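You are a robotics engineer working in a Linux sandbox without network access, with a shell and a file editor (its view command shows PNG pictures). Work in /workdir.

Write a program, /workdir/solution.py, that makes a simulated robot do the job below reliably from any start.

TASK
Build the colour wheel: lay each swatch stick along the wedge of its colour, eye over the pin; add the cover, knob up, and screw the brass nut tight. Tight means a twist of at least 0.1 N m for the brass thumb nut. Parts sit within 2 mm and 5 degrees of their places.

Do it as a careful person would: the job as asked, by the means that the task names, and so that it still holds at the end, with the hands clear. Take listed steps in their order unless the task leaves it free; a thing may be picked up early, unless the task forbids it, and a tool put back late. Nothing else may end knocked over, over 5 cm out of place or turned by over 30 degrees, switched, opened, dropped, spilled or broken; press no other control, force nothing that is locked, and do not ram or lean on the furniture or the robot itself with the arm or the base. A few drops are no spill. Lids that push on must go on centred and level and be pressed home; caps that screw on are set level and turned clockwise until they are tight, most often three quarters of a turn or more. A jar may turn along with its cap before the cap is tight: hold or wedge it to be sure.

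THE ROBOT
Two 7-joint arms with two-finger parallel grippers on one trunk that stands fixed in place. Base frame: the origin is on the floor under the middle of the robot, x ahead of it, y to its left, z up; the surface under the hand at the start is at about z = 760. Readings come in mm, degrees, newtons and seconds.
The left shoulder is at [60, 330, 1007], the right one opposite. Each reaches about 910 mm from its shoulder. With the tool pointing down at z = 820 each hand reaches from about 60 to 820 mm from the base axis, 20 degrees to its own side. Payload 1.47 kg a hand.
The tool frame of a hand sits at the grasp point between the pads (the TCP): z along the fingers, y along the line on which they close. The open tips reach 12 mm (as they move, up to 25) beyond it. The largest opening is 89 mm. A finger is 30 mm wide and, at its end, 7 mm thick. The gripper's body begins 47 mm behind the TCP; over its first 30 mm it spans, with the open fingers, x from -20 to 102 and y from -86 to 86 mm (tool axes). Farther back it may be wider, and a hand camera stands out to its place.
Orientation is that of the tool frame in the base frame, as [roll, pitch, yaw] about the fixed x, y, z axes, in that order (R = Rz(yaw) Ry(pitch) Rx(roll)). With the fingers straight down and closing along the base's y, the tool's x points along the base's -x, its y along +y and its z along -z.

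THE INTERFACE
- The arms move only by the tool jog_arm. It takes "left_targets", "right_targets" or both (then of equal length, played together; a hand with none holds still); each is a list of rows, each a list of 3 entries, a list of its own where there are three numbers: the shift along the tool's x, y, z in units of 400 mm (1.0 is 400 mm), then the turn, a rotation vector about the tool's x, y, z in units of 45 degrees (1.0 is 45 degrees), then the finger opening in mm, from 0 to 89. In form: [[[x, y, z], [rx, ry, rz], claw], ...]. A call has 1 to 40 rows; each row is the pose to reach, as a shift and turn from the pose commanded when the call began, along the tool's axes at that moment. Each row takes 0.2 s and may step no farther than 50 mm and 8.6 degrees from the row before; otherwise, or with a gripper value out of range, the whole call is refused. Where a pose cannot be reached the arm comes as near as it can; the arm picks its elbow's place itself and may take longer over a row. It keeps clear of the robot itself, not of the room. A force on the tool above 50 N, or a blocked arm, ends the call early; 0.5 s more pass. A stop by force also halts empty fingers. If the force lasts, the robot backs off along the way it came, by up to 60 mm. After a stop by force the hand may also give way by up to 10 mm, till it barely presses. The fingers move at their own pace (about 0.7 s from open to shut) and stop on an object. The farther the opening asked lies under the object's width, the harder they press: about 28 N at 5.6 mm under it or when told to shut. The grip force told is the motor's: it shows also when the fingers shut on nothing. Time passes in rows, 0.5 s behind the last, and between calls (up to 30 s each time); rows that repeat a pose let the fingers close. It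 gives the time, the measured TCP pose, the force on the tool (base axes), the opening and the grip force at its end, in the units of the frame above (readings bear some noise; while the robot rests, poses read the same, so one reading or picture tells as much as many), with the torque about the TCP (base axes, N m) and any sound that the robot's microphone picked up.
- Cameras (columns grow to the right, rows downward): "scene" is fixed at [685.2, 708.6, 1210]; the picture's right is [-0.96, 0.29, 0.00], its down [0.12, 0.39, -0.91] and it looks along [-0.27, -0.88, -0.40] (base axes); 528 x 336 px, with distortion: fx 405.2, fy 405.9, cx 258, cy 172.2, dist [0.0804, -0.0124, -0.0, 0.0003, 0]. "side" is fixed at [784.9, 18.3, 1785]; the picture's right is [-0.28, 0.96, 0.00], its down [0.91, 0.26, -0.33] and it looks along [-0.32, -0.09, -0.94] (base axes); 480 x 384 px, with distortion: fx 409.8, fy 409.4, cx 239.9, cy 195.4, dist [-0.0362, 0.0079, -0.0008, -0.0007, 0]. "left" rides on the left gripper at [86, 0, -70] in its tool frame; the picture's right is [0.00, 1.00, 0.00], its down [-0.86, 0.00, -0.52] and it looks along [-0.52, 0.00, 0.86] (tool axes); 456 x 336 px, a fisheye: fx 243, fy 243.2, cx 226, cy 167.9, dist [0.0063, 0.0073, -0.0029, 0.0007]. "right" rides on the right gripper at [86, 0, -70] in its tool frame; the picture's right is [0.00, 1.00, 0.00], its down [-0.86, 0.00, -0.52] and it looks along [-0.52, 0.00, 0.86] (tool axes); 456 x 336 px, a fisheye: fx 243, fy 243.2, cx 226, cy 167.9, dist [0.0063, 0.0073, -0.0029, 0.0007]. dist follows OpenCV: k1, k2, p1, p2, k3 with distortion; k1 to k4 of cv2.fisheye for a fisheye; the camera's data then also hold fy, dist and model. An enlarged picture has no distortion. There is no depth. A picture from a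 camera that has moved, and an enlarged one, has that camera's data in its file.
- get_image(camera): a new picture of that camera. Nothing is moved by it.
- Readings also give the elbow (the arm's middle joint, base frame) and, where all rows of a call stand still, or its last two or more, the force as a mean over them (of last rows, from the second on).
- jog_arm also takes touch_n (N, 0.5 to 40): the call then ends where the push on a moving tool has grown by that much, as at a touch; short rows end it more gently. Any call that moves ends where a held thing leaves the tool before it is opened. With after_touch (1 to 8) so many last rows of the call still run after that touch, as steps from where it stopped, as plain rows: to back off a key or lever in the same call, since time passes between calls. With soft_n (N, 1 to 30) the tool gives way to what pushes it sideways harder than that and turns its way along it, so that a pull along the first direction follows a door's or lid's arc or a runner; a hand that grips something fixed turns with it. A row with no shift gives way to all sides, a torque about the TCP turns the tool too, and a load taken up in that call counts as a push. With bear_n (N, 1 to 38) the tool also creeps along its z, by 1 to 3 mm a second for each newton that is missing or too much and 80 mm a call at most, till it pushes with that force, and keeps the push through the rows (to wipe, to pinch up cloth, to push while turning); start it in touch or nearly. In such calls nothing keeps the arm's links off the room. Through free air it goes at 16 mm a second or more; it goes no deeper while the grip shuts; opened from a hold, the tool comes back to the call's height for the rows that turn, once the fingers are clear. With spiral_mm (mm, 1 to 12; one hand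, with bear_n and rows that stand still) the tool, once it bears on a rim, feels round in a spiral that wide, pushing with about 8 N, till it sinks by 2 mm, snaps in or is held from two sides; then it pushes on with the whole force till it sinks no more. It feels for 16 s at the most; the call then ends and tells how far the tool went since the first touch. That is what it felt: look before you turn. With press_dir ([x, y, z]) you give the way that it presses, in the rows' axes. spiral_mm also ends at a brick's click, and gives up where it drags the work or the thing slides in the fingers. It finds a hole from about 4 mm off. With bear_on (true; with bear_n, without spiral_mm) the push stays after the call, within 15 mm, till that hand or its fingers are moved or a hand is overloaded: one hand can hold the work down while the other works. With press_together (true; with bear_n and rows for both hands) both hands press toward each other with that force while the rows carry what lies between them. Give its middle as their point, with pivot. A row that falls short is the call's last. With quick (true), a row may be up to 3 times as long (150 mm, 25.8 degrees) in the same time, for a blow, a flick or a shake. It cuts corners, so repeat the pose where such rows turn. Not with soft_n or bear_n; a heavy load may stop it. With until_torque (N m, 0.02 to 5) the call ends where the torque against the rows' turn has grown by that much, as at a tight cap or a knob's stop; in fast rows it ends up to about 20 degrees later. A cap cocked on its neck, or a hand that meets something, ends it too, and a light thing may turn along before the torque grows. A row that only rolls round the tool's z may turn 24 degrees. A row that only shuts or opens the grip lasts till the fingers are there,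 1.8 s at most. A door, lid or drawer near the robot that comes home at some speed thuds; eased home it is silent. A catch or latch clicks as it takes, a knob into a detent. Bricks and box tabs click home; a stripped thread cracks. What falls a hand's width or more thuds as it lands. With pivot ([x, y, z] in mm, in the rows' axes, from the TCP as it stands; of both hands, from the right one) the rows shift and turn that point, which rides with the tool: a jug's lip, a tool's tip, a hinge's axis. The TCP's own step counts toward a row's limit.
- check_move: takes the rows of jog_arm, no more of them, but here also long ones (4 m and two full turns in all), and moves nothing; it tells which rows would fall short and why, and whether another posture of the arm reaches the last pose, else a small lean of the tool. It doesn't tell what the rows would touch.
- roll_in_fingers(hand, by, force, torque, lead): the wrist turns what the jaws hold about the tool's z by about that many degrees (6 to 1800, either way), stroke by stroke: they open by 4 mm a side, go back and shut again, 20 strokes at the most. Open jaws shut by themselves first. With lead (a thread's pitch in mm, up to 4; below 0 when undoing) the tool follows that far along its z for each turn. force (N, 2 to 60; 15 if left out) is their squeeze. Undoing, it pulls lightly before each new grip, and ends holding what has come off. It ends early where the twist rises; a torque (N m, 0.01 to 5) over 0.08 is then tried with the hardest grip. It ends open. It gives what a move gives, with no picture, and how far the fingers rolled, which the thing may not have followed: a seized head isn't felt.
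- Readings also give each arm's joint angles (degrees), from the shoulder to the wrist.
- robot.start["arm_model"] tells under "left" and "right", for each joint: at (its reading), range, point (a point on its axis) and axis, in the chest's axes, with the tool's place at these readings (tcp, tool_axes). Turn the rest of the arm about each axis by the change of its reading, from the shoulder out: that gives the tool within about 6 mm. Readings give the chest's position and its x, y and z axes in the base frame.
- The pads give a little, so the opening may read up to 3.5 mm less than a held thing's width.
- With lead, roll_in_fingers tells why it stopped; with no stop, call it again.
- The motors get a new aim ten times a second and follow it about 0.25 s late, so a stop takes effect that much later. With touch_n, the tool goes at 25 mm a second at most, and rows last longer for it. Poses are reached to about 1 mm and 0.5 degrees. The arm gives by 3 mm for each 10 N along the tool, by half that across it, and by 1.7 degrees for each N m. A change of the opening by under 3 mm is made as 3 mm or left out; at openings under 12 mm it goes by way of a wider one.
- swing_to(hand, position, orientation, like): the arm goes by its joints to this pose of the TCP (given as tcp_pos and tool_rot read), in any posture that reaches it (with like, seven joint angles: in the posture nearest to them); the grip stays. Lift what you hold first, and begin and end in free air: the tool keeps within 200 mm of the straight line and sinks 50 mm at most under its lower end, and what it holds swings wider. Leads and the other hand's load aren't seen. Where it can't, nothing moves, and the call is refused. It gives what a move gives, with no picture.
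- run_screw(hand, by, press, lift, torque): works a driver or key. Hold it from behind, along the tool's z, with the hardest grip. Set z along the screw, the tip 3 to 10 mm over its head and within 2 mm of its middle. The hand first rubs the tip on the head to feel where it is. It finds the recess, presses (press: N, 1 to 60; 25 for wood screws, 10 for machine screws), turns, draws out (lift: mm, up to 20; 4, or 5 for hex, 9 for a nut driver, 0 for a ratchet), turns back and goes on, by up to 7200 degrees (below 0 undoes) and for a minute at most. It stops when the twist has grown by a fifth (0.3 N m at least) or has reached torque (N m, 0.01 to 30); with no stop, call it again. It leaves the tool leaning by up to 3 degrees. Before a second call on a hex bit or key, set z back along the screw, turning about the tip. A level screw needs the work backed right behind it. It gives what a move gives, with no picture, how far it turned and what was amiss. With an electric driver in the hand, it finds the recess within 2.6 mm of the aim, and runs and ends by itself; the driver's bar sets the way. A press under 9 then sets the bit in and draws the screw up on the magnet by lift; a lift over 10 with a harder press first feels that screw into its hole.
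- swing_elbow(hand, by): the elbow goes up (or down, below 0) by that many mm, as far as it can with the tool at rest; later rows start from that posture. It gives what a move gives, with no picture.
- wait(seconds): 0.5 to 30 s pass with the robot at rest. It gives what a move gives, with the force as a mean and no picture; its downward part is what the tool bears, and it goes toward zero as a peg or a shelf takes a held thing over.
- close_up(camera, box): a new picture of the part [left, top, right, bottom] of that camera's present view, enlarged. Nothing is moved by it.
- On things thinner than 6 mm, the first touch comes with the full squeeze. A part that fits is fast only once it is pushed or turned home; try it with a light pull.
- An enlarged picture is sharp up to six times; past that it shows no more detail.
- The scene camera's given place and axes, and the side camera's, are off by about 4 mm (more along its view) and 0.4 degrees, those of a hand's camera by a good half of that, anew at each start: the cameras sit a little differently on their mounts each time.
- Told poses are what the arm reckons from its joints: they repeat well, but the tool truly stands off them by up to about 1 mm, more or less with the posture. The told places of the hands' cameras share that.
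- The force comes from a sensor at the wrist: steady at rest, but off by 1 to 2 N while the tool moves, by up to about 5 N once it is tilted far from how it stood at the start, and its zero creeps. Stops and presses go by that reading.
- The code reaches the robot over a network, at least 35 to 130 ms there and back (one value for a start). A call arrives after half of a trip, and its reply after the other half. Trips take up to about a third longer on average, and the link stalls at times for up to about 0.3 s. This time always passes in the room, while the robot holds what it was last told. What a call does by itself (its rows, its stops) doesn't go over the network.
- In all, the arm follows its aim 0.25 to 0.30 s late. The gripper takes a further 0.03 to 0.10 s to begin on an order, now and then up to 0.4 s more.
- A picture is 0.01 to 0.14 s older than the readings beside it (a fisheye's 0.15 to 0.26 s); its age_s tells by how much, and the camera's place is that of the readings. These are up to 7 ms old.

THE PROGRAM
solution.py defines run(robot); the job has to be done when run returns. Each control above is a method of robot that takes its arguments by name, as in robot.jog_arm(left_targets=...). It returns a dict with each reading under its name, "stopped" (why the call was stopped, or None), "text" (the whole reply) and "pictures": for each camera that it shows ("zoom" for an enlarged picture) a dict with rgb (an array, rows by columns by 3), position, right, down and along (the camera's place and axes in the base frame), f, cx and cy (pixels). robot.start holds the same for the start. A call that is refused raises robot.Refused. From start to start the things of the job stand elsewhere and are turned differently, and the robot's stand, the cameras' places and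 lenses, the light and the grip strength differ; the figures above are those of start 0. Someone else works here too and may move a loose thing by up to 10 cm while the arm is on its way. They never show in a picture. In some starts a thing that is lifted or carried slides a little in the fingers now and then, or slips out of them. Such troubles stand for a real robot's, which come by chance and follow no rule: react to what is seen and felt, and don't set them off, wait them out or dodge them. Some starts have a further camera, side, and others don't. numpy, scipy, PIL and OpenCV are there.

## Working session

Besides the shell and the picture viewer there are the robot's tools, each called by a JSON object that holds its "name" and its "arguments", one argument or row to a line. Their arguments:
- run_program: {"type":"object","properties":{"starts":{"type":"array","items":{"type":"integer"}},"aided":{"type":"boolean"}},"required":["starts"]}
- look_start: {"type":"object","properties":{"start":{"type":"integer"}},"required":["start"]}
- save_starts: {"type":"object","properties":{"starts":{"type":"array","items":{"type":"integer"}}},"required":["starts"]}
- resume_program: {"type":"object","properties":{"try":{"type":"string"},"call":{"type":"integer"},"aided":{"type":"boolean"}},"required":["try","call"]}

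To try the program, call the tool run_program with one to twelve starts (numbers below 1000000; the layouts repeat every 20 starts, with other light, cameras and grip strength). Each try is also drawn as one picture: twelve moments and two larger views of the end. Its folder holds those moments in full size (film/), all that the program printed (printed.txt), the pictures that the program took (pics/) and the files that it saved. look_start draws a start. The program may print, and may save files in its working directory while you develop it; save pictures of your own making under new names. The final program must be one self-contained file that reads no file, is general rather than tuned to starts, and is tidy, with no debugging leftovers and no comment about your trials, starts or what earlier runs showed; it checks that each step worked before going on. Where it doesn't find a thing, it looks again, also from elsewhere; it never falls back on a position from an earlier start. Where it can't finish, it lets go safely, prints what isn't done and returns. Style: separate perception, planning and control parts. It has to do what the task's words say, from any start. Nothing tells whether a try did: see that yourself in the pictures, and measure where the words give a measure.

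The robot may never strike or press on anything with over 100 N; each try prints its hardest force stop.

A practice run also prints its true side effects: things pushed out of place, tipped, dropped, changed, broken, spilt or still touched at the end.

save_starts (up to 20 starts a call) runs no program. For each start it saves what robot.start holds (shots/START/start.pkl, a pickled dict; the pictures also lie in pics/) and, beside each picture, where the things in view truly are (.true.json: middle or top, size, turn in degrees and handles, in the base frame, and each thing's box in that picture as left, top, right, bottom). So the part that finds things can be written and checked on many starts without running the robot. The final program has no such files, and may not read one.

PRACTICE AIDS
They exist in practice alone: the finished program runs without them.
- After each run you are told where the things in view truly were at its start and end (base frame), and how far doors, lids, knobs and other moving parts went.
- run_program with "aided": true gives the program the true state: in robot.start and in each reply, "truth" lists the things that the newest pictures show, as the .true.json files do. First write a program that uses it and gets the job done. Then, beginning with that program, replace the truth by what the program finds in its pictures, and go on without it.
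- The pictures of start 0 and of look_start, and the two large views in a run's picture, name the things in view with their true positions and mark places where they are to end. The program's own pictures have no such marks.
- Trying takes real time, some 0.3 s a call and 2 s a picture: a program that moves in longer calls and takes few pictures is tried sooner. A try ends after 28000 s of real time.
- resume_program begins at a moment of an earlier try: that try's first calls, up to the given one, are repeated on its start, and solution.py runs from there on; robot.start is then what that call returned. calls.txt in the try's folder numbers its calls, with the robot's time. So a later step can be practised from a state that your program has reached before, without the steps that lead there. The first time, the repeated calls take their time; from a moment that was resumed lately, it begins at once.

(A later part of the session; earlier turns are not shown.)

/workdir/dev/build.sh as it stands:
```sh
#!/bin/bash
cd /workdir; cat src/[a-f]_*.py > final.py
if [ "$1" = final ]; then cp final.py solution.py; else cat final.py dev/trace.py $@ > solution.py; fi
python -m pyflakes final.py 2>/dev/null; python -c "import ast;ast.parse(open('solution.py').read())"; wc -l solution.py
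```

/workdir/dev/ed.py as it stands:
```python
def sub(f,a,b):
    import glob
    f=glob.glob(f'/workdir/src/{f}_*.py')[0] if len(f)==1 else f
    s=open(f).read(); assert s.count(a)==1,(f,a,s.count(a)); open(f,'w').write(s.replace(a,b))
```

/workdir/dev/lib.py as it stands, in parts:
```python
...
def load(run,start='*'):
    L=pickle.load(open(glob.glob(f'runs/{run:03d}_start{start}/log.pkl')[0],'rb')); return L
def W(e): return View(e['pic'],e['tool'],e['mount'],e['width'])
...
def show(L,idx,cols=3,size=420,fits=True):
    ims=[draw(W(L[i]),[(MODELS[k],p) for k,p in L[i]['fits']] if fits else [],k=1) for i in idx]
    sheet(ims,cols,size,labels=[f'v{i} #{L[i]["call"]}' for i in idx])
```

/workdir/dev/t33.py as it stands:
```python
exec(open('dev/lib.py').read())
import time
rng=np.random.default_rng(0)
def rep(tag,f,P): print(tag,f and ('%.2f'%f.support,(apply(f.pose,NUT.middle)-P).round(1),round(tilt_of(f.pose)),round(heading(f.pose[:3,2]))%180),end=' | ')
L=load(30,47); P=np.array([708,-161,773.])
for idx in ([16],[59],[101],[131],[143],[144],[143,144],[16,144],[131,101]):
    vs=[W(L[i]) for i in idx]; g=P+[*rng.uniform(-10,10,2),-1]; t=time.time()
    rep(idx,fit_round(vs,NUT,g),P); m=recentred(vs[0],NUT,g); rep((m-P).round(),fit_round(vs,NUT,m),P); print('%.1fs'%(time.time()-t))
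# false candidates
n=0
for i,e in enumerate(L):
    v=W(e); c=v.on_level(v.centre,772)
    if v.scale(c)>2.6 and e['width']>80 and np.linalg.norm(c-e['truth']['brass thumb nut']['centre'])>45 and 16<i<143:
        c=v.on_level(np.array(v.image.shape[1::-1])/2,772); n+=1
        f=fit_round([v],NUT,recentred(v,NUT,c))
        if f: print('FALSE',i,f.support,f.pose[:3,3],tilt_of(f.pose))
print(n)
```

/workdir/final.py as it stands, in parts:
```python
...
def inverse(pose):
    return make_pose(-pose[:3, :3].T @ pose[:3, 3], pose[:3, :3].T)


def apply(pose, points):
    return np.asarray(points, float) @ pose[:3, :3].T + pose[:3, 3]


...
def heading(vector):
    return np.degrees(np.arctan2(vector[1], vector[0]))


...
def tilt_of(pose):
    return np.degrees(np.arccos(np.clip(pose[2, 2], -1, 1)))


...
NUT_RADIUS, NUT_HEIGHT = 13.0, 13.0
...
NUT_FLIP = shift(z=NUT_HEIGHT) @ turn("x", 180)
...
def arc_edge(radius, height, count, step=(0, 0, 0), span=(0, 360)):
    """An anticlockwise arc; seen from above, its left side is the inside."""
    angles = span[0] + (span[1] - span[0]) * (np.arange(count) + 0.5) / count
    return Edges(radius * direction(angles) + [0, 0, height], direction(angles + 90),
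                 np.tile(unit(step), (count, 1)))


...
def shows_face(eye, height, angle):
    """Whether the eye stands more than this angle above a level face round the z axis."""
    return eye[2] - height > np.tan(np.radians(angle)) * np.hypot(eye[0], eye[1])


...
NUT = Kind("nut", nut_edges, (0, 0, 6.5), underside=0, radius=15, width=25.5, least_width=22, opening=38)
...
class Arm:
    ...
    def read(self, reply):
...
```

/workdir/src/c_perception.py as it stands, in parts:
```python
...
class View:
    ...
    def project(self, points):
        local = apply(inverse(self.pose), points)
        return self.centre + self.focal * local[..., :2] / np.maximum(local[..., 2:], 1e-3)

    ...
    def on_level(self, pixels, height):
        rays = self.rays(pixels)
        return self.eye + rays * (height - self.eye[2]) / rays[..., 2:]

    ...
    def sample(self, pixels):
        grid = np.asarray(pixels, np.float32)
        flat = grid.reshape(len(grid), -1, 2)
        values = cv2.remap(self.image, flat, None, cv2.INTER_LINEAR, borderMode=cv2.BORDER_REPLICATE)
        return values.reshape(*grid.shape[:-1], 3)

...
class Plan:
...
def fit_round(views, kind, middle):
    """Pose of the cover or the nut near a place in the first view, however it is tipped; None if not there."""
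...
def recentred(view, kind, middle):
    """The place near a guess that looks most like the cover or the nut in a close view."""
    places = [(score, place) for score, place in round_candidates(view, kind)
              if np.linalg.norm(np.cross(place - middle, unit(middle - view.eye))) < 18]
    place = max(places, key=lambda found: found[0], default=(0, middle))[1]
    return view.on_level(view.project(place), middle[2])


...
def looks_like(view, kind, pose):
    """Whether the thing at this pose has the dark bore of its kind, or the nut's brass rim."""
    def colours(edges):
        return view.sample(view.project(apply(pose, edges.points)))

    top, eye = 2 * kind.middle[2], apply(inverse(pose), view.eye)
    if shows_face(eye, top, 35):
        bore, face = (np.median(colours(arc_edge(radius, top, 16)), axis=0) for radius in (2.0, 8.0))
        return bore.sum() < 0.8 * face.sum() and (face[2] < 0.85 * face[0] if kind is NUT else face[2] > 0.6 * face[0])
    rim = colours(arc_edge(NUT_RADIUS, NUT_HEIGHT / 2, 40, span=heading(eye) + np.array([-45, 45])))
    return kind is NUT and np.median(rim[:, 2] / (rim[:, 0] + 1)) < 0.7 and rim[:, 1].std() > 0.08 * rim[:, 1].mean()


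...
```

View /workdir/tmp/a.png

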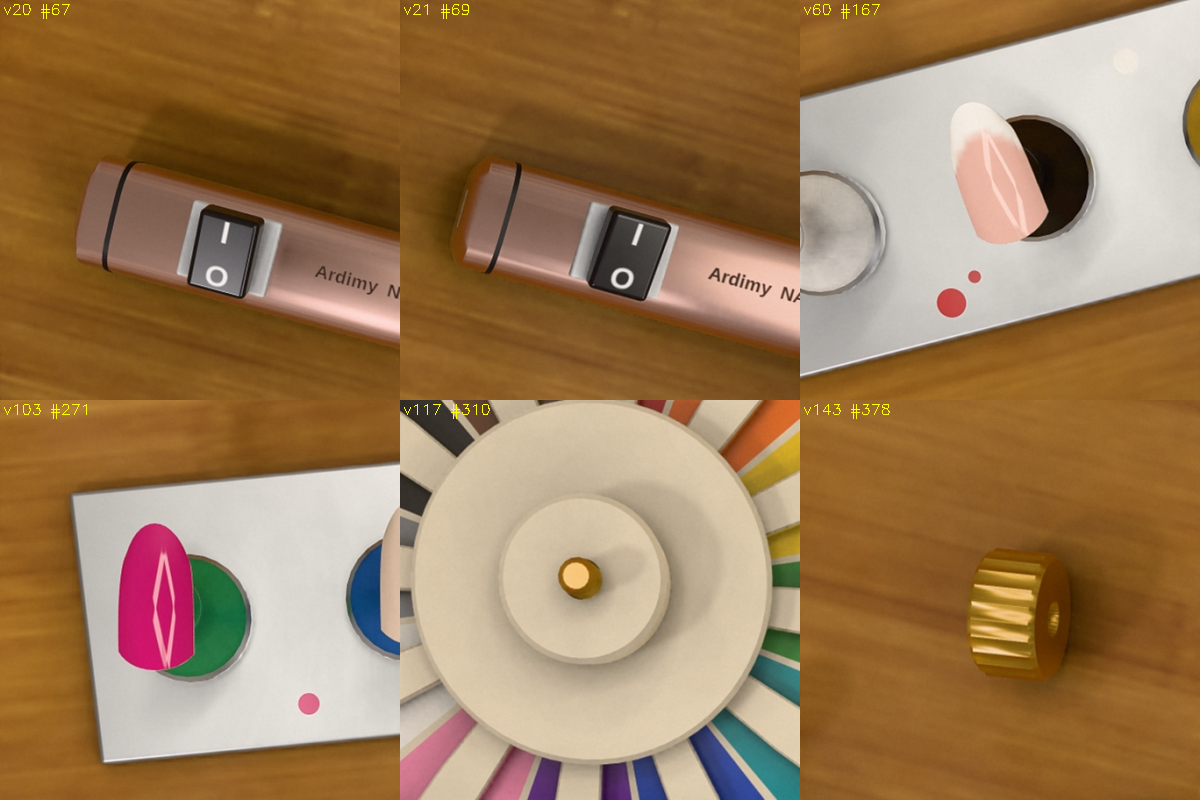

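```bash
cd /workdir && cat > dev/t35.py <<'EOF'
exec(open('dev/lib.py').read())
def stats(v,pose):
    eye=apply(inverse(pose),v.eye)
    rows=[v.sample(v.project(apply(pose,arc_edge(NUT_RADIUS,h,40,span=heading(eye)+np.array([-45,45])).points))) for h in (4,6.5,9)]
    rim=np.mean(rows,axis=0); r,g,b=np.median(rim,axis=0)
    hp=rim[:,1]-ndimage.gaussian_filter1d(rim[:,1],3)
    return 'b/r %.2f hue %.2f std %.2f hp %.3f'%(b/r,(g-b)/(r-b),rim[:,1].std()/rim[:,1].mean(),hp.std()/rim[:,1].mean())
def fstats(v,pose):
    r,g,b=np.median(v.sample(v.project(apply(pose,arc_edge(8,13,16).points))),axis=0)
    return b/r,(g-b)/(r-b),r
L=load(30,47)
for i in (20,21,60,63,103,16,59,101,131,143,144):
    v=W(L[i]); c=v.on_level(np.array(v.image.shape[1::-1])/2,772) if i in (20,21,60,63,103) else np.array([708,-161,773.])
    f=fit_round([v],NUT,recentred(v,NUT,c))
    if f: print(i,round(f.support,2),round(tilt_of(f.pose)),stats(v,f.pose),np.round(fstats(v,f.pose if tilt_of(f.pose)<90 else f.pose@NUT_FLIP),2))
import os
for d in sorted(glob.glob('runs/0[12]*/log.pkl')):
    try: L=pickle.load(open(d,'rb'))
    except Exception: continue
    o=[];t=[]
    for e in L:
        for k,p in e.get('fits',[]):
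            T=e['truth'].get('brass thumb nut')
            if k=='nut' and T and 'mount' in e and np.linalg.norm(apply(p,NUT.middle)-T['centre'])<4:
                v=W(e); q=p if tilt_of(p)<90 else p@NUT_FLIP
                if shows_face(apply(inverse(q),v.eye),13,35): o.append(fstats(v,q))
                else: t.append(stats(v,q))
    if o or t: print(d[5:-8],np.min(o,0) if o else '',np.max(o,0) if o else '',t[:2])
EOF
python dev/t35.py
```

```text
20 0.57 90 b/r 0.66 hue 0.31 std 0.25 hp 0.204 [  0.63   0.3  148.97]
60 0.56 137 b/r 0.70 hue 0.25 std 0.03 hp 0.011 [ 0.28  0.42 34.98]
63 0.55 90 b/r 0.66 hue 0.29 std 0.25 hp 0.204 [  0.65   0.3  137.86]
103 0.5 90 b/r 0.55 hue -0.67 std 0.51 hp 0.206 [ 1.73 -2.25 31.17]
16 0.79 90 b/r 0.28 hue 0.66 std 0.30 hp 0.245 [ 0.01  0.53 95.68]
59 0.48 90 b/r 0.26 hue 0.68 std 0.34 hp 0.191 [  0.16   0.69 158.24]
101 0.78 90 b/r 0.27 hue 0.65 std 0.29 hp 0.234 [  0.03   0.57 105.45]
131 0.83 90 b/r 0.27 hue 0.68 std 0.29 hp 0.244 [  0.01   0.53 105.98]
143 0.52 90 b/r 0.27 hue 0.67 std 0.29 hp 0.249 [ 0.01  0.5  94.83]
144 0.77 90 b/r 0.26 hue 0.68 std 0.28 hp 0.217 [  0.05   0.56 110.84]
014_start1 [  0.3    0.72 202.14] [  0.35   0.73 242.93] []
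016_start0 [  0.59   0.68 196.68] [  0.62   0.69 232.39] []
016_start2 [  0.15   0.73 142.78] [  0.49   0.74 243.43] []
016_start3 [  0.06   0.68 110.14] [  0.61   0.88 254.69] []
016_start4 [  0.21   0.69 167.19] [  0.39   0.73 247.99] []
016_start5 [  0.3    0.7  195.82] [  0.56   0.77 254.99] []
016_start6 [  0.13   0.72 125.94] [  0.53   0.73 242.6 ] []
018_start1 [  0.16   0.72 128.82] [  0.35   0.75 253.59] []
018_start18 [  0.19   0.67 164.78] [  0.41   0.69 254.03] []
018_start19 [  0.23   0.66 123.88] [  0.49   0.72 200.46] []
018_start4 [  0.21   0.73 155.44] [  0.25   0.74 193.34] []
018_start5 [  0.08   0.71 105.72] [  0.51   0.74 254.87] []
019_start15 [  0.07   0.67 116.13] [  0.47   0.71 246.67] []
020_start20 [  0.13   0.7  137.49] [  0.76   0.92 255.  ] []
020_start22 [  0.19   0.67 146.58] [  0.57   0.74 255.  ] []
020_start23 [ 0.16  0.6  98.46] [  0.59   0.73 216.99] []
020_start26 [  0.22   0.66 175.02] [  0.62   0.71 254.87] []
020_start27 [  0.54   0.64 242.11] [  0.72   0.7  251.13] []
020_start29 [ 0.01  0.69 64.6 ] [  0.24   0.71 213.61] []
020_start31 [  0.15   0.64 126.47] [  0.62   0.72 225.04] []
020_start32 [  0.29   0.59 182.55] [  0.63   0.68 254.43] []
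021_start42 [  0.15   0.67 125.99] [  0.58   0.79 254.93] []
021_start47 [  0.3    0.6  209.66] [  0.58   0.67 254.8 ] []
023_start43 [  0.18   0.62 167.11] [  0.59   0.69 255.  ] []
027_start55 [ 0.06  0.7  92.57] [  0.19   0.72 161.65] []
```

```bash
cd /workdir && cat > tmp/e.py <<'EOF'
exec(open('dev/ed.py').read())
sub('c','''        return bore.sum() < 0.8 * face.sum() and (face[2] < 0.85 * face[0] if kind is NUT else face[2] > 0.6 * face[0])
    rim = colours(arc_edge(NUT_RADIUS, NUT_HEIGHT / 2, 40, span=heading(eye) + np.array([-45, 45])))
    return kind is NUT and np.median(rim[:, 2] / (rim[:, 0] + 1)) < 0.7 and rim[:, 1].std() > 0.08 * rim[:, 1].mean()
''','''        return bore.sum() < 0.8 * face.sum() and (is_brass(face) if kind is NUT else face[2] > 0.6 * face[0])
    rim = colours(arc_edge(NUT_RADIUS, NUT_HEIGHT / 2, 40, span=heading(eye) + np.array([-45, 45])))
    ridges = rim[:, 1] - ndimage.gaussian_filter1d(rim[:, 1], 3)
    return kind is NUT and is_brass(np.median(rim, axis=0)) and ridges.std() > 0.07 * rim[:, 1].mean()


def is_brass(colour):
    red, green, blue = colour
    return blue < 0.85 * red and 0.5 < (green - blue) / (red - blue) < 1.1
''')
sub('c','''"""Whether the thing at this pose has the dark bore of its kind, or the nut's brass rim."""''','''"""Whether the thing at this pose has the dark bore of its kind, or the nut's knurled rim."""''')
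EOF
python tmp/e.py; python dev/t33.py 2>&1 | cut -c1-200; dev/build.sh
```

```text
[16] ('0.81', array([-0.1, -0.9, -0. ]), 90, 98) | [-2. -0. -1.] ('0.79', array([-0.1, -0.9, -0. ]), 90, 98) | 2.2s
[59] None | [-4. -1. -1.] ('0.48', array([-4.6, -1.9,  0. ]), 90, 102) | 2.1s
[101] None | [-1. -0. -1.] ('0.78', array([-0.4, -1. , -0. ]), 90, 98) | 2.1s
[131] ('0.83', array([-0.5, -0.9, -0. ]), 90, 99) | [-1. -0. -1.] ('0.83', array([-0.5, -0.9, -0. ]), 90, 99) | 2.1s
[143] None | [ 1.  0. -1.] ('0.52', array([-0.5, -1.3,  0.1]), 90, 98) | 2.2s
[144] ('0.45', array([-0.8, -7.5,  8. ]), 90, 7) | [-0. -1. -1.] ('0.77', array([-0.2, -0.8,  0. ]), 90, 98) | 2.2s
[143, 144] None | [ 1.  0. -1.] ('0.55', array([-0.4, -1.1, -0.4]), 90, 98) | 4.6s
[16, 144] None | [-2. -0. -1.] ('0.78', array([-0.2, -0.9, -0. ]), 90, 98) | 3.7s
[131, 101] None | [-1. -0. -1.] ('0.79', array([-0.5, -1. ,  0.1]), 90, 99) | 3.8s
FALSE 30 0.6010262275833348 [596.95 -49.25 800.01] 5.272846369792018
FALSE 47 0.519589861164233 [869.25 -52.84 781.01] 90.02207421182176
FALSE 72 0.6117716493016648 [596.76 -48.66 799.5 ] 10.202364926829723
FALSE 89 0.4821802836793902 [857.71 -44.74 781.02] 90.06797899360305
FALSE 117 0.7623714397439662 [595.3  -50.78 803.78] 1.396315865169169
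FALSE 131 0.827457441933964 [ 708.47 -168.28  773.  ] 90.18788221835543
43
2308 solution.py
```

```bash
cd /workdir && cat > tmp/s.py <<'EOF'
exec(open('dev/lib.py').read())
L=load(30,47)
for i in (47,89):
    v=W(L[i]); c=v.on_level(np.array(v.image.shape[1::-1])/2,772); f=fit_round([v],NUT,recentred(v,NUT,c)); L[i]['fits']=[('nut',f.pose)]
    eye=apply(inverse(f.pose),v.eye)
    rim=v.sample(v.project(apply(f.pose,arc_edge(NUT_RADIUS,6.5,40,span=heading(eye)+np.array([-45,45])).points)))
    print(np.median(rim,0),(rim[:,1]-ndimage.gaussian_filter1d(rim[:,1],3)).std()/rim[:,1].mean())
show(L,[47,89],cols=2,size=400)
EOF
python tmp/s.py
```

```text
[130.26 113.41  96.23] 0.18115154
[122.79 106.41  89.93] 0.12271768
```

View /workdir/tmp/a.png

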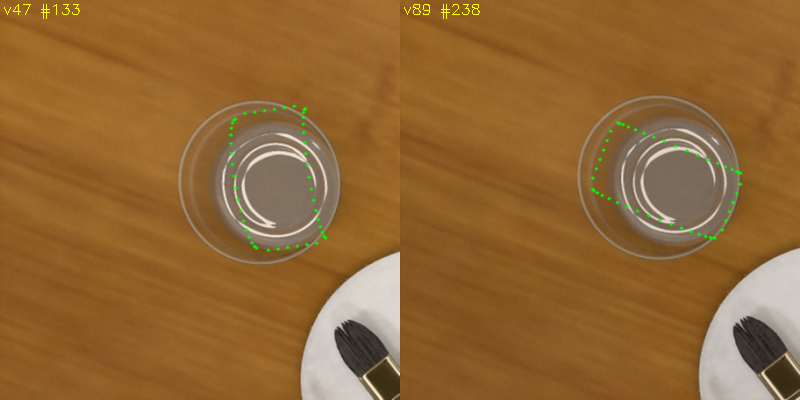

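```bash
cd /workdir && cat > tmp/e.py <<'EOF'
exec(open('dev/ed.py').read())
sub('c','(is_brass(face) if kind','(is_brass(face, 0.85) if kind')
sub('c','is_brass(np.median(rim, axis=0)) and','is_brass(np.median(rim, axis=0), 0.6) and')
sub('c','''def is_brass(colour):
    red, green, blue = colour
    return blue < 0.85 * red and''','''def is_brass(colour, palest):
    red, green, blue = colour
    return blue < palest * red and''')
EOF
python tmp/e.py; dev/build.sh; cat dev/sum.sh; cat dev/br.sh
```

```text
2308 solution.py
#!/bin/bash
# brief trace: odd events with some context
for d in runs/$1_start${2:-*}; do echo "== $d"; grep -E -B${3:-0} 'SETBACK|MISNAMED|INJECT|Error|put_aside|search_further|bring_wheel|stopped|fall short|out of reach|twist |trace error|END' $d/trace.txt | cut -c1-${4:-200} | head -${5:-30}; done
#!/bin/bash
# brief trace without the fits
grep -vE '^     (v[0-9]+\+? (wheel|seated|stick|held|cover|nut|height)|lower|grip|hand)|^   mount|^joints|unwind|inspect_wheel|inspected|measure_stick|sticks [0-9]+ True|take_stock|let_go' runs/$1/trace.txt | sed -E 's/^(   sticks [0-9]+ [A-Za-z]+).*/\1/; s/.cover.:.*//' | cut -c1-${2:-210} | sed -n "${3:-1},${4:-70}p"
```

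{"name": "run_program", "arguments": {
  "starts": [21,24,25,28,30,33,34,35],
  "aided": true
}}

```text
start 21: the program ran to its end; ended at 676 s after 315 calls; force stops 0; side effects: none; picture: runs/031_start21/film.png
truly, at the start (base frame, mm): colour wheel base middle [581.0, -168.0, 787.0], turned 170.0 degrees; red swatch stick middle [513.0, -445.0, 778.0], turned 164.0 degrees; orange swatch stick middle [508.0, 96.0, 778.0], turned 175.0 degrees; yellow swatch stick middle [547.0, -330.0, 778.0], turned 164.0 degrees; green swatch stick middle [501.0, 16.0, 778.0], turned 175.0 degrees; teal swatch stick middle [491.0, -522.0, 778.0], turned 164.0 degrees; blue swatch stick middle [516.0, 175.0, 778.0], turned 175.0 degrees; purple swatch stick middle [524.0, -407.0, 778.0], turned 164.0 degrees; pink swatch stick middle [497.0, -24.0, 778.0], turned 175.0 degrees; white swatch stick middle [512.0, 135.0, 778.0], turned 175.0 degrees; grey swatch stick middle [502.0, -483.0, 778.0], turned 164.0 degrees; black swatch stick middle [505.0, 56.0, 778.0], turned 175.0 degrees; brown swatch stick middle [536.0, -368.0, 778.0], turned 164.0 degrees; round hub cover middle [602.0, 100.0, 777.0], turned 9.0 degrees; brass thumb nut middle [643.0, -442.0, 771.0], turned 86.0 degrees; left colour wheel parts board middle [536.0, 73.0, 768.0], turned -95.0 degrees
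truly, at the end (base frame, mm): colour wheel base middle [582.0, -169.0, 787.0], turned 160.0 degrees; red swatch stick middle [563.0, -223.0, 782.0], turned -109.0 degrees; orange swatch stick middle [539.0, -206.0, 782.0], turned -140.0 degrees; yellow swatch stick middle [526.0, -179.0, 782.0], turned -169.0 degrees; green swatch stick middle [529.0, -149.0, 782.0], turned 160.0 degrees; teal swatch stick middle [545.0, -125.0, 782.0], turned 130.0 degrees; blue swatch stick middle [572.0, -113.0, 782.0], turned 100.0 degrees; purple swatch stick middle [602.0, -115.0, 782.0], turned 71.0 degrees; pink swatch stick middle [626.0, -132.0, 782.0], turned 40.0 degrees; white swatch stick middle [639.0, -159.0, 782.0], turned 11.0 degrees; grey swatch stick middle [636.0, -188.0, 782.0], turned -19.0 degrees; black swatch stick middle [619.0, -213.0, 782.0], turned -50.0 degrees; brown swatch stick middle [592.0, -225.0, 782.0], turned -80.0 degrees; round hub cover middle [582.0, -169.0, 793.0], turned -15.0 degrees; brass thumb nut middle [582.0, -169.0, 809.0], turned 54.0 degrees; right colour wheel parts board middle [547.0, -434.0, 768.0], turned -106.0 degrees
truly, parts that move: electric nail file switch turns from -12 (shut) to 12 (open) degrees: -12 at the start, -12 to -12 on the way, -12 at the end

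start 24: the program ran to its end; ended at 724 s after 335 calls; force stops 0; side effects: none; picture: runs/031_start24/film.png
truly, at the start (base frame, mm): colour wheel base middle [694.0, -220.0, 787.0], turned 54.0 degrees; red swatch stick middle [696.0, -493.0, 778.0], turned 175.0 degrees; orange swatch stick middle [733.0, 113.0, 778.0], turned 171.0 degrees; yellow swatch stick middle [707.0, -373.0, 778.0], turned 175.0 degrees; green swatch stick middle [721.0, 34.0, 778.0], turned 171.0 degrees; teal swatch stick middle [689.0, -573.0, 778.0], turned 175.0 degrees; blue swatch stick middle [745.0, 192.0, 778.0], turned 171.0 degrees; purple swatch stick middle [700.0, -453.0, 778.0], turned 175.0 degrees; pink swatch stick middle [715.0, -6.0, 778.0], turned 171.0 degrees; white swatch stick middle [739.0, 152.0, 778.0], turned 171.0 degrees; grey swatch stick middle [693.0, -533.0, 778.0], turned 175.0 degrees; black swatch stick middle [727.0, 73.0, 778.0], turned 171.0 degrees; brown swatch stick middle [704.0, -413.0, 778.0], turned 175.0 degrees; round hub cover middle [807.0, -40.0, 777.0], turned -107.0 degrees; brass thumb nut middle [828.0, -356.0, 772.0], turned -176.0 degrees
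truly, at the end (base frame, mm): colour wheel base middle [696.0, -223.0, 787.0], turned 53.0 degrees; red swatch stick middle [650.0, -189.0, 782.0], turned 143.0 degrees; orange swatch stick middle [673.0, -170.0, 782.0], turned 113.0 degrees; yellow swatch stick middle [703.0, -166.0, 782.0], turned 83.0 degrees; green swatch stick middle [730.0, -178.0, 782.0], turned 53.0 degrees; teal swatch stick middle [748.0, -201.0, 782.0], turned 23.0 degrees; blue swatch stick middle [752.0, -230.0, 782.0], turned -7.0 degrees; purple swatch stick middle [741.0, -258.0, 782.0], turned -37.0 degrees; pink swatch stick middle [717.0, -276.0, 782.0], turned -67.0 degrees; white swatch stick middle [688.0, -280.0, 782.0], turned -97.0 degrees; grey swatch stick middle [661.0, -269.0, 782.0], turned -127.0 degrees; black swatch stick middle [643.0, -245.0, 782.0], turned -157.0 degrees; brown swatch stick middle [639.0, -216.0, 782.0], turned 173.0 degrees; round hub cover middle [695.0, -223.0, 793.0], turned -118.0 degrees; brass thumb nut middle [696.0, -223.0, 809.0], turned 104.0 degrees; right colour wheel parts board middle [727.0, -476.0, 768.0], turned -95.0 degrees
truly, parts that move: electric nail file switch turns from -12 (shut) to 12 (open) degrees: -12 at the start, -12 to -12 on the way, -12 at the end

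start 25: the program ran to its end; ended at 1092 s after 516 calls; force stops 0; side effects: none; picture: runs/031_start25/film.png
truly, at the start (base frame, mm): colour wheel base middle [656.0, -78.0, 787.0], turned -33.0 degrees; red swatch stick middle [635.0, -372.0, 778.0], turned -173.0 degrees; orange swatch stick middle [584.0, 191.0, 778.0], turned 179.0 degrees; yellow swatch stick middle [621.0, -253.0, 778.0], turned -173.0 degrees; green swatch stick middle [582.0, 111.0, 778.0], turned 179.0 degrees; teal swatch stick middle [644.0, -451.0, 778.0], turned -173.0 degrees; blue swatch stick middle [586.0, 271.0, 778.0], turned 179.0 degrees; purple swatch stick middle [630.0, -332.0, 778.0], turned -173.0 degrees; pink swatch stick middle [581.0, 71.0, 778.0], turned 179.0 degrees; white swatch stick middle [585.0, 231.0, 778.0], turned 179.0 degrees; grey swatch stick middle [639.0, -412.0, 778.0], turned -173.0 degrees; black swatch stick middle [583.0, 151.0, 778.0], turned 179.0 degrees; brown swatch stick middle [626.0, -292.0, 778.0], turned -173.0 degrees; round hub cover middle [707.0, 180.0, 776.0], turned -35.0 degrees; brass thumb nut middle [629.0, -501.0, 767.0], turned 88.0 degrees; right colour wheel parts board middle [662.0, -349.0, 768.0], turned -83.0 degrees
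truly, at the end (base frame, mm): colour wheel base middle [658.0, -77.0, 787.0], turned -42.0 degrees; red swatch stick middle [696.0, -35.0, 782.0], turned 48.0 degrees; orange swatch stick middle [712.0, -60.0, 782.0], turned 18.0 degrees; yellow swatch stick middle [714.0, -89.0, 782.0], turned -12.0 degrees; green swatch stick middle [700.0, -116.0, 782.0], turned -43.0 degrees; teal swatch stick middle [675.0, -132.0, 782.0], turned -72.0 degrees; blue swatch stick middle [645.0, -133.0, 782.0], turned -102.0 degrees; purple swatch stick middle [619.0, -119.0, 782.0], turned -132.0 degrees; pink swatch stick middle [603.0, -94.0, 782.0], turned -162.0 degrees; white swatch stick middle [602.0, -65.0, 782.0], turned 168.0 degrees; grey swatch stick middle [615.0, -38.0, 782.0], turned 138.0 degrees; black swatch stick middle [640.0, -22.0, 782.0], turned 108.0 degrees; brown swatch stick middle [670.0, -21.0, 782.0], turned 78.0 degrees; round hub cover middle [658.0, -77.0, 793.0], turned -68.0 degrees; brass thumb nut middle [532.0, -164.0, 767.0], turned -108.0 degrees; right colour wheel parts board middle [662.0, -349.0, 768.0], turned -83.0 degrees
truly, parts that move: sanding bit turns from 0 (shut) to 360 (open) degrees: -0 at the start, -0 to -0 on the way, -0 at the end; right table drawer slides from 0 (shut) to 300 (open) mm: 0 at the start, 0 to 0 on the way, 0 at the end; electric nail file switch turns from -12 (shut) to 12 (open) degrees: -12 at the start, -12 to -12 on the way, -12 at the end
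Setback: the right arm was stopped: stopped in row 7 (right hand): the held thing left the tool; the commanded pose is now the measured one.
Setback: the right arm was stopped: the pose is out of reach.
Setback: the nut is not in sight.
Setback: the right arm was stopped: stopped in row 5 (right hand): the held thing left the tool; the commanded pose is now the measured one.
Not done: the nut is not tight.

start 28: the program ran to its end; ended at 852 s after 380 calls; force stops 0; side effects: none; picture: runs/031_start28/film.png
truly, at the start (base frame, mm): colour wheel base middle [701.0, -132.0, 787.0], turned 143.0 degrees; red swatch stick middle [645.0, -442.0, 778.0], turned -178.0 degrees; orange swatch stick middle [664.0, 143.0, 778.0], turned -179.0 degrees; yellow swatch stick middle [640.0, -322.0, 778.0], turned -178.0 degrees; green swatch stick middle [665.0, 63.0, 778.0], turned -179.0 degrees; teal swatch stick middle [649.0, -522.0, 778.0], turned -178.0 degrees; blue swatch stick middle [663.0, 223.0, 778.0], turned -179.0 degrees; purple swatch stick middle [644.0, -402.0, 778.0], turned -178.0 degrees; pink swatch stick middle [665.0, 23.0, 778.0], turned -179.0 degrees; white swatch stick middle [663.0, 183.0, 778.0], turned -179.0 degrees; grey swatch stick middle [647.0, -482.0, 778.0], turned -178.0 degrees; black swatch stick middle [664.0, 103.0, 778.0], turned -179.0 degrees; brown swatch stick middle [642.0, -362.0, 778.0], turned -178.0 degrees; round hub cover middle [789.0, 169.0, 775.0], turned 19.0 degrees; brass thumb nut middle [755.0, -283.0, 771.0], turned -141.0 degrees
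truly, at the end (base frame, mm): colour wheel base middle [701.0, -135.0, 787.0], turned 147.0 degrees; red swatch stick middle [669.0, -183.0, 782.0], turned -123.0 degrees; orange swatch stick middle [649.0, -161.0, 782.0], turned -153.0 degrees; yellow swatch stick middle [643.0, -132.0, 782.0], turned 177.0 degrees; green swatch stick middle [653.0, -104.0, 782.0], turned 147.0 degrees; teal swatch stick middle [675.0, -84.0, 782.0], turned 117.0 degrees; blue swatch stick middle [704.0, -78.0, 782.0], turned 87.0 degrees; purple swatch stick middle [732.0, -87.0, 782.0], turned 57.0 degrees; pink swatch stick middle [752.0, -110.0, 782.0], turned 27.0 degrees; white swatch stick middle [758.0, -139.0, 782.0], turned -3.0 degrees; grey swatch stick middle [748.0, -167.0, 782.0], turned -34.0 degrees; black swatch stick middle [726.0, -187.0, 782.0], turned -64.0 degrees; brown swatch stick middle [697.0, -192.0, 782.0], turned -93.0 degrees; round hub cover middle [701.0, -135.0, 793.0], turned -17.0 degrees; brass thumb nut middle [701.0, -135.0, 809.0], turned 94.0 degrees; right colour wheel parts board middle [674.0, -421.0, 768.0], turned -88.0 degrees
truly, parts that move: electric nail file switch turns from -12 (shut) to 12 (open) degrees: -12 at the start, -12 to -12 on the way, -12 at the end; sanding bit turns from 0 (shut) to 360 (open) degrees: -0 at the start, -0 to -0 on the way, -0 at the end
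Setback: the right arm was stopped: the pose is out of reach.
Setback: the purple stick does not go over its pin.

start 30: the program ran to its end; ended at 741 s after 337 calls; force stops 0; side effects: none; picture: runs/031_start30/film.png
truly, at the start (base frame, mm): colour wheel base middle [713.0, -103.0, 787.0], turned -47.0 degrees; red swatch stick middle [642.0, -403.0, 778.0], turned 173.0 degrees; orange swatch stick middle [692.0, 206.0, 778.0], turned 165.0 degrees; yellow swatch stick middle [657.0, -284.0, 778.0], turned 173.0 degrees; green swatch stick middle [671.0, 129.0, 778.0], turned 165.0 degrees; teal swatch stick middle [632.0, -483.0, 778.0], turned 173.0 degrees; blue swatch stick middle [714.0, 283.0, 778.0], turned 165.0 degrees; purple swatch stick middle [647.0, -364.0, 778.0], turned 173.0 degrees; pink swatch stick middle [661.0, 90.0, 778.0], turned 165.0 degrees; white swatch stick middle [703.0, 244.0, 778.0], turned 165.0 degrees; grey swatch stick middle [637.0, -443.0, 778.0], turned 173.0 degrees; black swatch stick middle [682.0, 167.0, 778.0], turned 165.0 degrees; brown swatch stick middle [652.0, -324.0, 778.0], turned 173.0 degrees; round hub cover middle [792.0, 104.0, 776.0], turned -106.0 degrees; brass thumb nut middle [799.0, -347.0, 767.0], turned -58.0 degrees; left colour wheel parts board middle [715.0, 179.0, 768.0], turned -105.0 degrees
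truly, at the end (base frame, mm): colour wheel base middle [714.0, -107.0, 787.0], turned -49.0 degrees; red swatch stick middle [758.0, -69.0, 782.0], turned 42.0 degrees; orange swatch stick middle [770.0, -96.0, 782.0], turned 12.0 degrees; yellow swatch stick middle [769.0, -125.0, 782.0], turned -18.0 degrees; green swatch stick middle [752.0, -150.0, 782.0], turned -48.0 degrees; teal swatch stick middle [725.0, -163.0, 782.0], turned -78.0 degrees; blue swatch stick middle [696.0, -161.0, 782.0], turned -109.0 degrees; purple swatch stick middle [671.0, -144.0, 782.0], turned -138.0 degrees; pink swatch stick middle [658.0, -118.0, 782.0], turned -168.0 degrees; white swatch stick middle [660.0, -88.0, 782.0], turned 161.0 degrees; grey swatch stick middle [677.0, -64.0, 782.0], turned 131.0 degrees; black swatch stick middle [703.0, -51.0, 782.0], turned 102.0 degrees; brown swatch stick middle [733.0, -53.0, 782.0], turned 71.0 degrees; round hub cover middle [715.0, -107.0, 793.0], turned -128.0 degrees; brass thumb nut middle [714.0, -107.0, 809.0], turned -94.0 degrees; right colour wheel parts board middle [674.0, -387.0, 768.0], turned -97.0 degrees
truly, parts that move: sanding bit turns from 0 (shut) to 360 (open) degrees: -0 at the start, -0 to -0 on the way, -0 at the end

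start 33: the program ran to its end; ended at 697 s after 329 calls; force stops 0; side effects: none; picture: runs/031_start33/film.png
truly, at the start (base frame, mm): colour wheel base middle [582.0, -12.0, 787.0], turned -67.0 degrees; red swatch stick middle [565.0, -311.0, 778.0], turned 177.0 degrees; orange swatch stick middle [568.0, 314.0, 778.0], turned 167.0 degrees; yellow swatch stick middle [572.0, -191.0, 778.0], turned 177.0 degrees; green swatch stick middle [550.0, 236.0, 778.0], turned 167.0 degrees; teal swatch stick middle [560.0, -391.0, 778.0], turned 177.0 degrees; blue swatch stick middle [585.0, 392.0, 778.0], turned 167.0 degrees; purple swatch stick middle [567.0, -271.0, 778.0], turned 177.0 degrees; pink swatch stick middle [541.0, 197.0, 778.0], turned 167.0 degrees; white swatch stick middle [577.0, 353.0, 778.0], turned 167.0 degrees; grey swatch stick middle [563.0, -351.0, 778.0], turned 177.0 degrees; black swatch stick middle [559.0, 275.0, 778.0], turned 167.0 degrees; brown swatch stick middle [570.0, -231.0, 778.0], turned 177.0 degrees; round hub cover middle [657.0, 153.0, 776.0], turned 163.0 degrees; brass thumb nut middle [681.0, -267.0, 774.0], turned -90.0 degrees; left colour wheel parts board middle [592.0, 288.0, 768.0], turned -103.0 degrees
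truly, at the end (base frame, mm): colour wheel base middle [586.0, -15.0, 787.0], turned -72.0 degrees; red swatch stick middle [640.0, 3.0, 782.0], turned 18.0 degrees; orange swatch stick middle [641.0, -27.0, 782.0], turned -12.0 degrees; yellow swatch stick middle [628.0, -53.0, 782.0], turned -42.0 degrees; green swatch stick middle [603.0, -70.0, 782.0], turned -72.0 degrees; teal swatch stick middle [573.0, -71.0, 782.0], turned -102.0 degrees; blue swatch stick middle [547.0, -57.0, 782.0], turned -132.0 degrees; purple swatch stick middle [531.0, -33.0, 782.0], turned -162.0 degrees; pink swatch stick middle [530.0, -3.0, 782.0], turned 168.0 degrees; white swatch stick middle [543.0, 23.0, 782.0], turned 138.0 degrees; grey swatch stick middle [568.0, 40.0, 782.0], turned 108.0 degrees; black swatch stick middle [598.0, 41.0, 782.0], turned 78.0 degrees; brown swatch stick middle [624.0, 27.0, 782.0], turned 48.0 degrees; round hub cover middle [586.0, -15.0, 793.0], turned 140.0 degrees; brass thumb nut middle [586.0, -15.0, 809.0], turned -127.0 degrees; left colour wheel parts board middle [592.0, 288.0, 768.0], turned -103.0 degrees

start 34: the program ran to its end; ended at 803 s after 354 calls; force stops 0; side effects: none; picture: runs/031_start34/film.png
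truly, at the start (base frame, mm): colour wheel base middle [547.0, -109.0, 787.0], turned -93.0 degrees; red swatch stick middle [542.0, -436.0, 778.0], turned 172.0 degrees; orange swatch stick middle [572.0, 142.0, 778.0], turned 176.0 degrees; yellow swatch stick middle [560.0, -317.0, 778.0], turned 172.0 degrees; green swatch stick middle [567.0, 62.0, 778.0], turned 176.0 degrees; teal swatch stick middle [531.0, -515.0, 778.0], turned 172.0 degrees; blue swatch stick middle [577.0, 222.0, 778.0], turned 176.0 degrees; purple swatch stick middle [548.0, -396.0, 778.0], turned 172.0 degrees; pink swatch stick middle [564.0, 22.0, 778.0], turned 176.0 degrees; white swatch stick middle [575.0, 182.0, 778.0], turned 176.0 degrees; grey swatch stick middle [536.0, -475.0, 778.0], turned 172.0 degrees; black swatch stick middle [569.0, 102.0, 778.0], turned 176.0 degrees; brown swatch stick middle [554.0, -357.0, 778.0], turned 172.0 degrees; round hub cover middle [679.0, -8.0, 777.0], turned -66.0 degrees; brass thumb nut middle [695.0, -439.0, 767.0], turned -112.0 degrees; left colour wheel parts board middle [600.0, 120.0, 768.0], turned -94.0 degrees
truly, at the end (base frame, mm): colour wheel base middle [547.0, -107.0, 787.0], turned -102.0 degrees; red swatch stick middle [603.0, -120.0, 782.0], turned -12.0 degrees; orange swatch stick middle [589.0, -146.0, 782.0], turned -42.0 degrees; yellow swatch stick middle [564.0, -162.0, 782.0], turned -72.0 degrees; green swatch stick middle [535.0, -163.0, 782.0], turned -102.0 degrees; teal swatch stick middle [508.0, -150.0, 782.0], turned -132.0 degrees; blue swatch stick middle [492.0, -125.0, 782.0], turned -162.0 degrees; purple swatch stick middle [491.0, -96.0, 782.0], turned 168.0 degrees; pink swatch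 stick middle [505.0, -69.0, 782.0], turned 138.0 degrees; white swatch stick middle [530.0, -53.0, 782.0], turned 108.0 degrees; grey swatch stick middle [559.0, -52.0, 782.0], turned 78.0 degrees; black swatch stick middle [586.0, -65.0, 782.0], turned 48.0 degrees; brown swatch stick middle [602.0, -90.0, 782.0], turned 18.0 degrees; round hub cover middle [547.0, -107.0, 793.0], turned -82.0 degrees; brass thumb nut middle [547.0, -107.0, 809.0], turned -135.0 degrees; right colour wheel parts board middle [574.0, -420.0, 768.0], turned -98.0 degrees
truly, parts that move: electric nail file switch turns from -12 (shut) to 12 (open) degrees: -12 at the start, -12 to -12 on the way, -12 at the end; sanding bit turns from 0 (shut) to 360 (open) degrees: -0 at the start, -0 to -0 on the way, -0 at the end
Setback: a stick is not where it was.
Setback: a stick is not where it was.

start 35: the program ran to its end; ended at 673 s after 326 calls; force stops 0; side effects: none; picture: runs/031_start35/film.png
truly, at the start (base frame, mm): colour wheel base middle [532.0, -89.0, 787.0], turned -99.0 degrees; red swatch stick middle [486.0, -393.0, 778.0], turned 176.0 degrees; orange swatch stick middle [482.0, 200.0, 778.0], turned -179.0 degrees; yellow swatch stick middle [494.0, -273.0, 778.0], turned 176.0 degrees; green swatch stick middle [483.0, 120.0, 778.0], turned -179.0 degrees; teal swatch stick middle [481.0, -473.0, 778.0], turned 176.0 degrees; blue swatch stick middle [481.0, 280.0, 778.0], turned -179.0 degrees; purple swatch stick middle [489.0, -353.0, 778.0], turned 176.0 degrees; pink swatch stick middle [484.0, 80.0, 778.0], turned -179.0 degrees; white swatch stick middle [482.0, 240.0, 778.0], turned -179.0 degrees; grey swatch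 stick middle [484.0, -433.0, 778.0], turned 176.0 degrees; black swatch stick middle [483.0, 160.0, 778.0], turned -179.0 degrees; brown swatch stick middle [491.0, -313.0, 778.0], turned 176.0 degrees; round hub cover middle [590.0, 64.0, 777.0], turned -83.0 degrees; brass thumb nut middle [612.0, -304.0, 772.0], turned -24.0 degrees; left colour wheel parts board middle [512.0, 181.0, 768.0], turned -89.0 degrees
truly, at the end (base frame, mm): colour wheel base middle [533.0, -90.0, 787.0], turned -101.0 degrees; red swatch stick middle [589.0, -101.0, 782.0], turned -10.0 degrees; orange swatch stick middle [576.0, -128.0, 782.0], turned -40.0 degrees; yellow swatch stick middle [552.0, -144.0, 782.0], turned -71.0 degrees; green swatch stick middle [522.0, -146.0, 782.0], turned -101.0 degrees; teal swatch stick middle [496.0, -133.0, 782.0], turned -131.0 degrees; blue swatch stick middle [479.0, -109.0, 782.0], turned -160.0 degrees; purple swatch stick middle [477.0, -79.0, 782.0], turned 170.0 degrees; pink swatch stick middle [490.0, -53.0, 782.0], turned 140.0 degrees; white swatch stick middle [514.0, -36.0, 782.0], turned 109.0 degrees; grey swatch stick middle [544.0, -34.0, 782.0], turned 80.0 degrees; black swatch stick middle [571.0, -47.0, 782.0], turned 49.0 degrees; brown swatch stick middle [587.0, -71.0, 782.0], turned 19.0 degrees; round hub cover middle [533.0, -90.0, 793.0], turned -98.0 degrees; brass thumb nut middle [533.0, -90.0, 809.0], turned -57.0 degrees; right colour wheel parts board middle [517.0, -375.0, 768.0], turned -94.0 degrees
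```

```bash
cd /workdir; n=$(grep -n 'add_cover' runs/031_start25/trace.txt | head -1 | cut -d: -f1); tail -n +$n runs/031_start25/trace.txt | grep -vE 'wheel sup|stick (sup|NONE)' | cut -c1-230 | head -120
```

```text
#214 add_cover 
     v73 cover sup 0.93 96 [705.1  180.06 767.1 ] yaw -88.52 tilt 12.32
     v73+ cover sup 0.91 192 [705.16 180.16 766.76] yaw 29.8 tilt 12.21
#221 take cover left lean 10/-2 facing -1.0 open 44 cost 12 tip [-3.9  0.  11. ]
     lower left -0.47 F [-1.1  0.5  0.8]
     grip 28.0 F [-0.8  0.5  1. ]
     v76 held sup 0.87 70 d [-0.65 -0.63  0.29 -0.45  0.29  0.  ]
     v77 held sup 0.81 70 d [-0.07 -0.07  0.13 -0.2  -0.04  0.  ]
     lower left 1.21 F [-1.9  1.2  3.3]
     v78 height cover 3.36
#232 add_nut 
     v79 nut sup 0.8 96 [ 629.84 -499.11  758.68] yaw 59.35 tilt 6.48
     v79+ nut sup 0.76 192 [ 629.6  -500.95  760.21] yaw -0.03 tilt 0.58
#239 take nut right lean 0/0 facing 0.9 open 38 cost 11 tip [-0.   0.   2.3]
     lower left -0.18 F [-0.1 -0.1 -0.2]
     grip 25.5 F [-0.4  0.  -0.2]
   #243 jog_arm stopped in row 7 (right hand): the held thing left the tool; the commanded pose is now the measured one
   SETBACK the right arm was stopped: stopped in row 7 (right hand): the held thing left the tool; the commanded pose is now the measured one ['fetch_round', 'carry', 'travel', 'go']
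#243 let_go 
     grip 0.0 F [-0.3 -0.2 -0.3]
     hand right [ 639.12 -359.2   870.17] [-8.9 24.9  7.  96.2 -3.1 59.1 40. ]
#246 take_stock 
#255 inspect_wheel 
     v86 height nut None
     v86 height cover 2.37
     v87 height nut None
   inspected: missing [] True False
   truth odd {'base': ([658.0, -77.0, 787.0], -42.0, 0), 'cover': ([658.0, -77.0, 793.0], -68.0, 0), 'nut': ([680.0, -407.0, 781.0], 96.0, 90)}
#262 add_cover 
#262 add_nut 
     v89 nut NONE
     v90 nut NONE
     v91 nut NONE
#271 unwind 
     v92 nut NONE
     v93 nut NONE
#277 take_stock 
#278 unwind 
#288 inspect_wheel 
     v98 height nut None
     v98 height cover 2.52
     v99 height nut None
   inspected: missing [] True False
   truth odd {'base': ([658.0, -77.0, 787.0], -42.0, 0), 'cover': ([658.0, -77.0, 793.0], -68.0, 0), 'nut': ([680.0, -407.0, 781.0], 96.0, 90)}
     v101 nut NONE
     v102 nut sup 0.82 48 [ 674.08 -406.82  781.06] yaw -173.48 tilt 90.01
     v102+ nut sup 0.81 96 [ 674.19 -407.29  780.94] yaw -166.65 tilt 90.37
#301 put_aside nut 15 ['right']
#302 take nut right lean 85/-5 facing -0.1 open 38 cost 88 tip [-4.2  0.   6.1]
     lower left -0.31 F [-0.2 -0.3 -0.3]
     grip 25.5 F [-0.2  0.  -0.2]
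     lower left 9.59 F [-0.4 -0.1  0.3]
#309 take_stock 
#318 inspect_wheel 
     v108 height nut None
     v108 height cover 2.38
     v109 height nut None
   inspected: missing [] True False
   truth odd {'base': ([658.0, -77.0, 787.0], -42.0, 0), 'cover': ([658.0, -77.0, 793.0], -68.0, 0), 'nut': ([558.0, -192.0, 766.0], 93.0, 180)}
     v111 nut sup 0.77 96 [ 558.92 -190.64  770.81] yaw -0.74 tilt 171.16
     v111+ nut sup 0.8 192 [ 559.04 -191.05  773.17] yaw 59.49 tilt 179.63
#329 put_aside nut 452 ['right']
#330 take nut right lean -125/55 facing -0.6 open 38 cost 397 tip [-9.7 -0.  -0.1]
     lower left 0.02 F [-0.4 -0.2 -0.2]
     grip 25.9 F [-0.3 -0.3 -0.2]
   #334 jog_arm right hand out of reach, approached as far as the arm can: row 13 (row 13: joint 1, 6 at its end (1 is at the shoulder); short by 10.0 mm and 3.0 degrees)
   SETBACK the right arm was stopped: the pose is out of reach ['put_aside', 'carry', 'travel', 'go']
#334 let_go 
     grip 25.9 F [-0.1 -0.1 -0.9]
     lower left 0.0 F [-0.2 -0.2 -0.7]
     hand right [ 569.19 -189.43  883.49] [-92.9 -57.5  90.7 148.8 -43.8 -58.2  76.4]
#339 take_stock 
#340 unwind 
#350 inspect_wheel 
     v117 height nut None
     v117 height cover 2.62
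     v118 height nut None
   inspected: missing [] True False
   truth odd {'base': ([658.0, -77.0, 787.0], -42.0, 0), 'cover': ([658.0, -77.0, 793.0], -68.0, 0), 'nut': ([559.0, -191.0, 766.0], 94.0, 180)}
#357 add_cover 
#357 add_nut 
     v120 nut sup 0.78 96 [ 560.04 -190.99  774.23] yaw 119.17 tilt 176.87
     v120+ nut sup 0.79 204 [ 560.05 -190.84  772.84] yaw -150.24 tilt 179.52
#361 put_aside nut 452 ['right']
#362 take nut right lean -125/55 facing -0.2 open 38 cost 401 tip [-3.1  8.4 -0.7]
     lower left 0.51 F [-0.5 -0.1 -0.6]
     grip 25.5 F [-0.2 -0.5 -0.1]
     lower left 9.18 F [-0.4  0.1 -0.2]
#369 take_stock 
#378 inspect_wheel 
     v126 height nut None
     v126 height cover 2.52
     v127 height nut None
   inspected: missing [] True False
   truth odd {'base': ([658.0, -77.0, 787.0], -42.0, 0), 'cover': ([658.0, -77.0, 793.0], -68.0, 0), 'nut': ([551.0, -186.0, 773.0], -169.0, 90)}
     v129 nut sup 0.49 48 [ 555.34 -193.24  780.99] yaw 174.54 tilt 90.0
     v129 nut NONE
     v131 nut NONE
     v132 nut NONE
     v133 nut NONE
#398 unwind 
     v134 nut sup 0.46 48 [829.68 458.76 781.  ] yaw 83.61 tilt 89.69
     v134 nut NONE
#403 take_stock 
#412 inspect_wheel 
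     v140 height nut None
     v140 height cover 2.56
     v141 height nut None
   inspected: missing [] True False
   truth odd {'base': ([658.0, -77.0, 787.0], -42.0, 0), 'cover': ([658.0, -77.0, 793.0], -68.0, 0), 'nut': ([551.0, -186.0, 773.0], -169.0, 90)}
     v143 nut NONE
     v144 nut NONE
#423 unwind 
     v145 nut NONE
     v146 nut NONE
     v147 nut NONE
#430 search_further 
#431 unwind 
#439 unwind 
#443 unwind 
```

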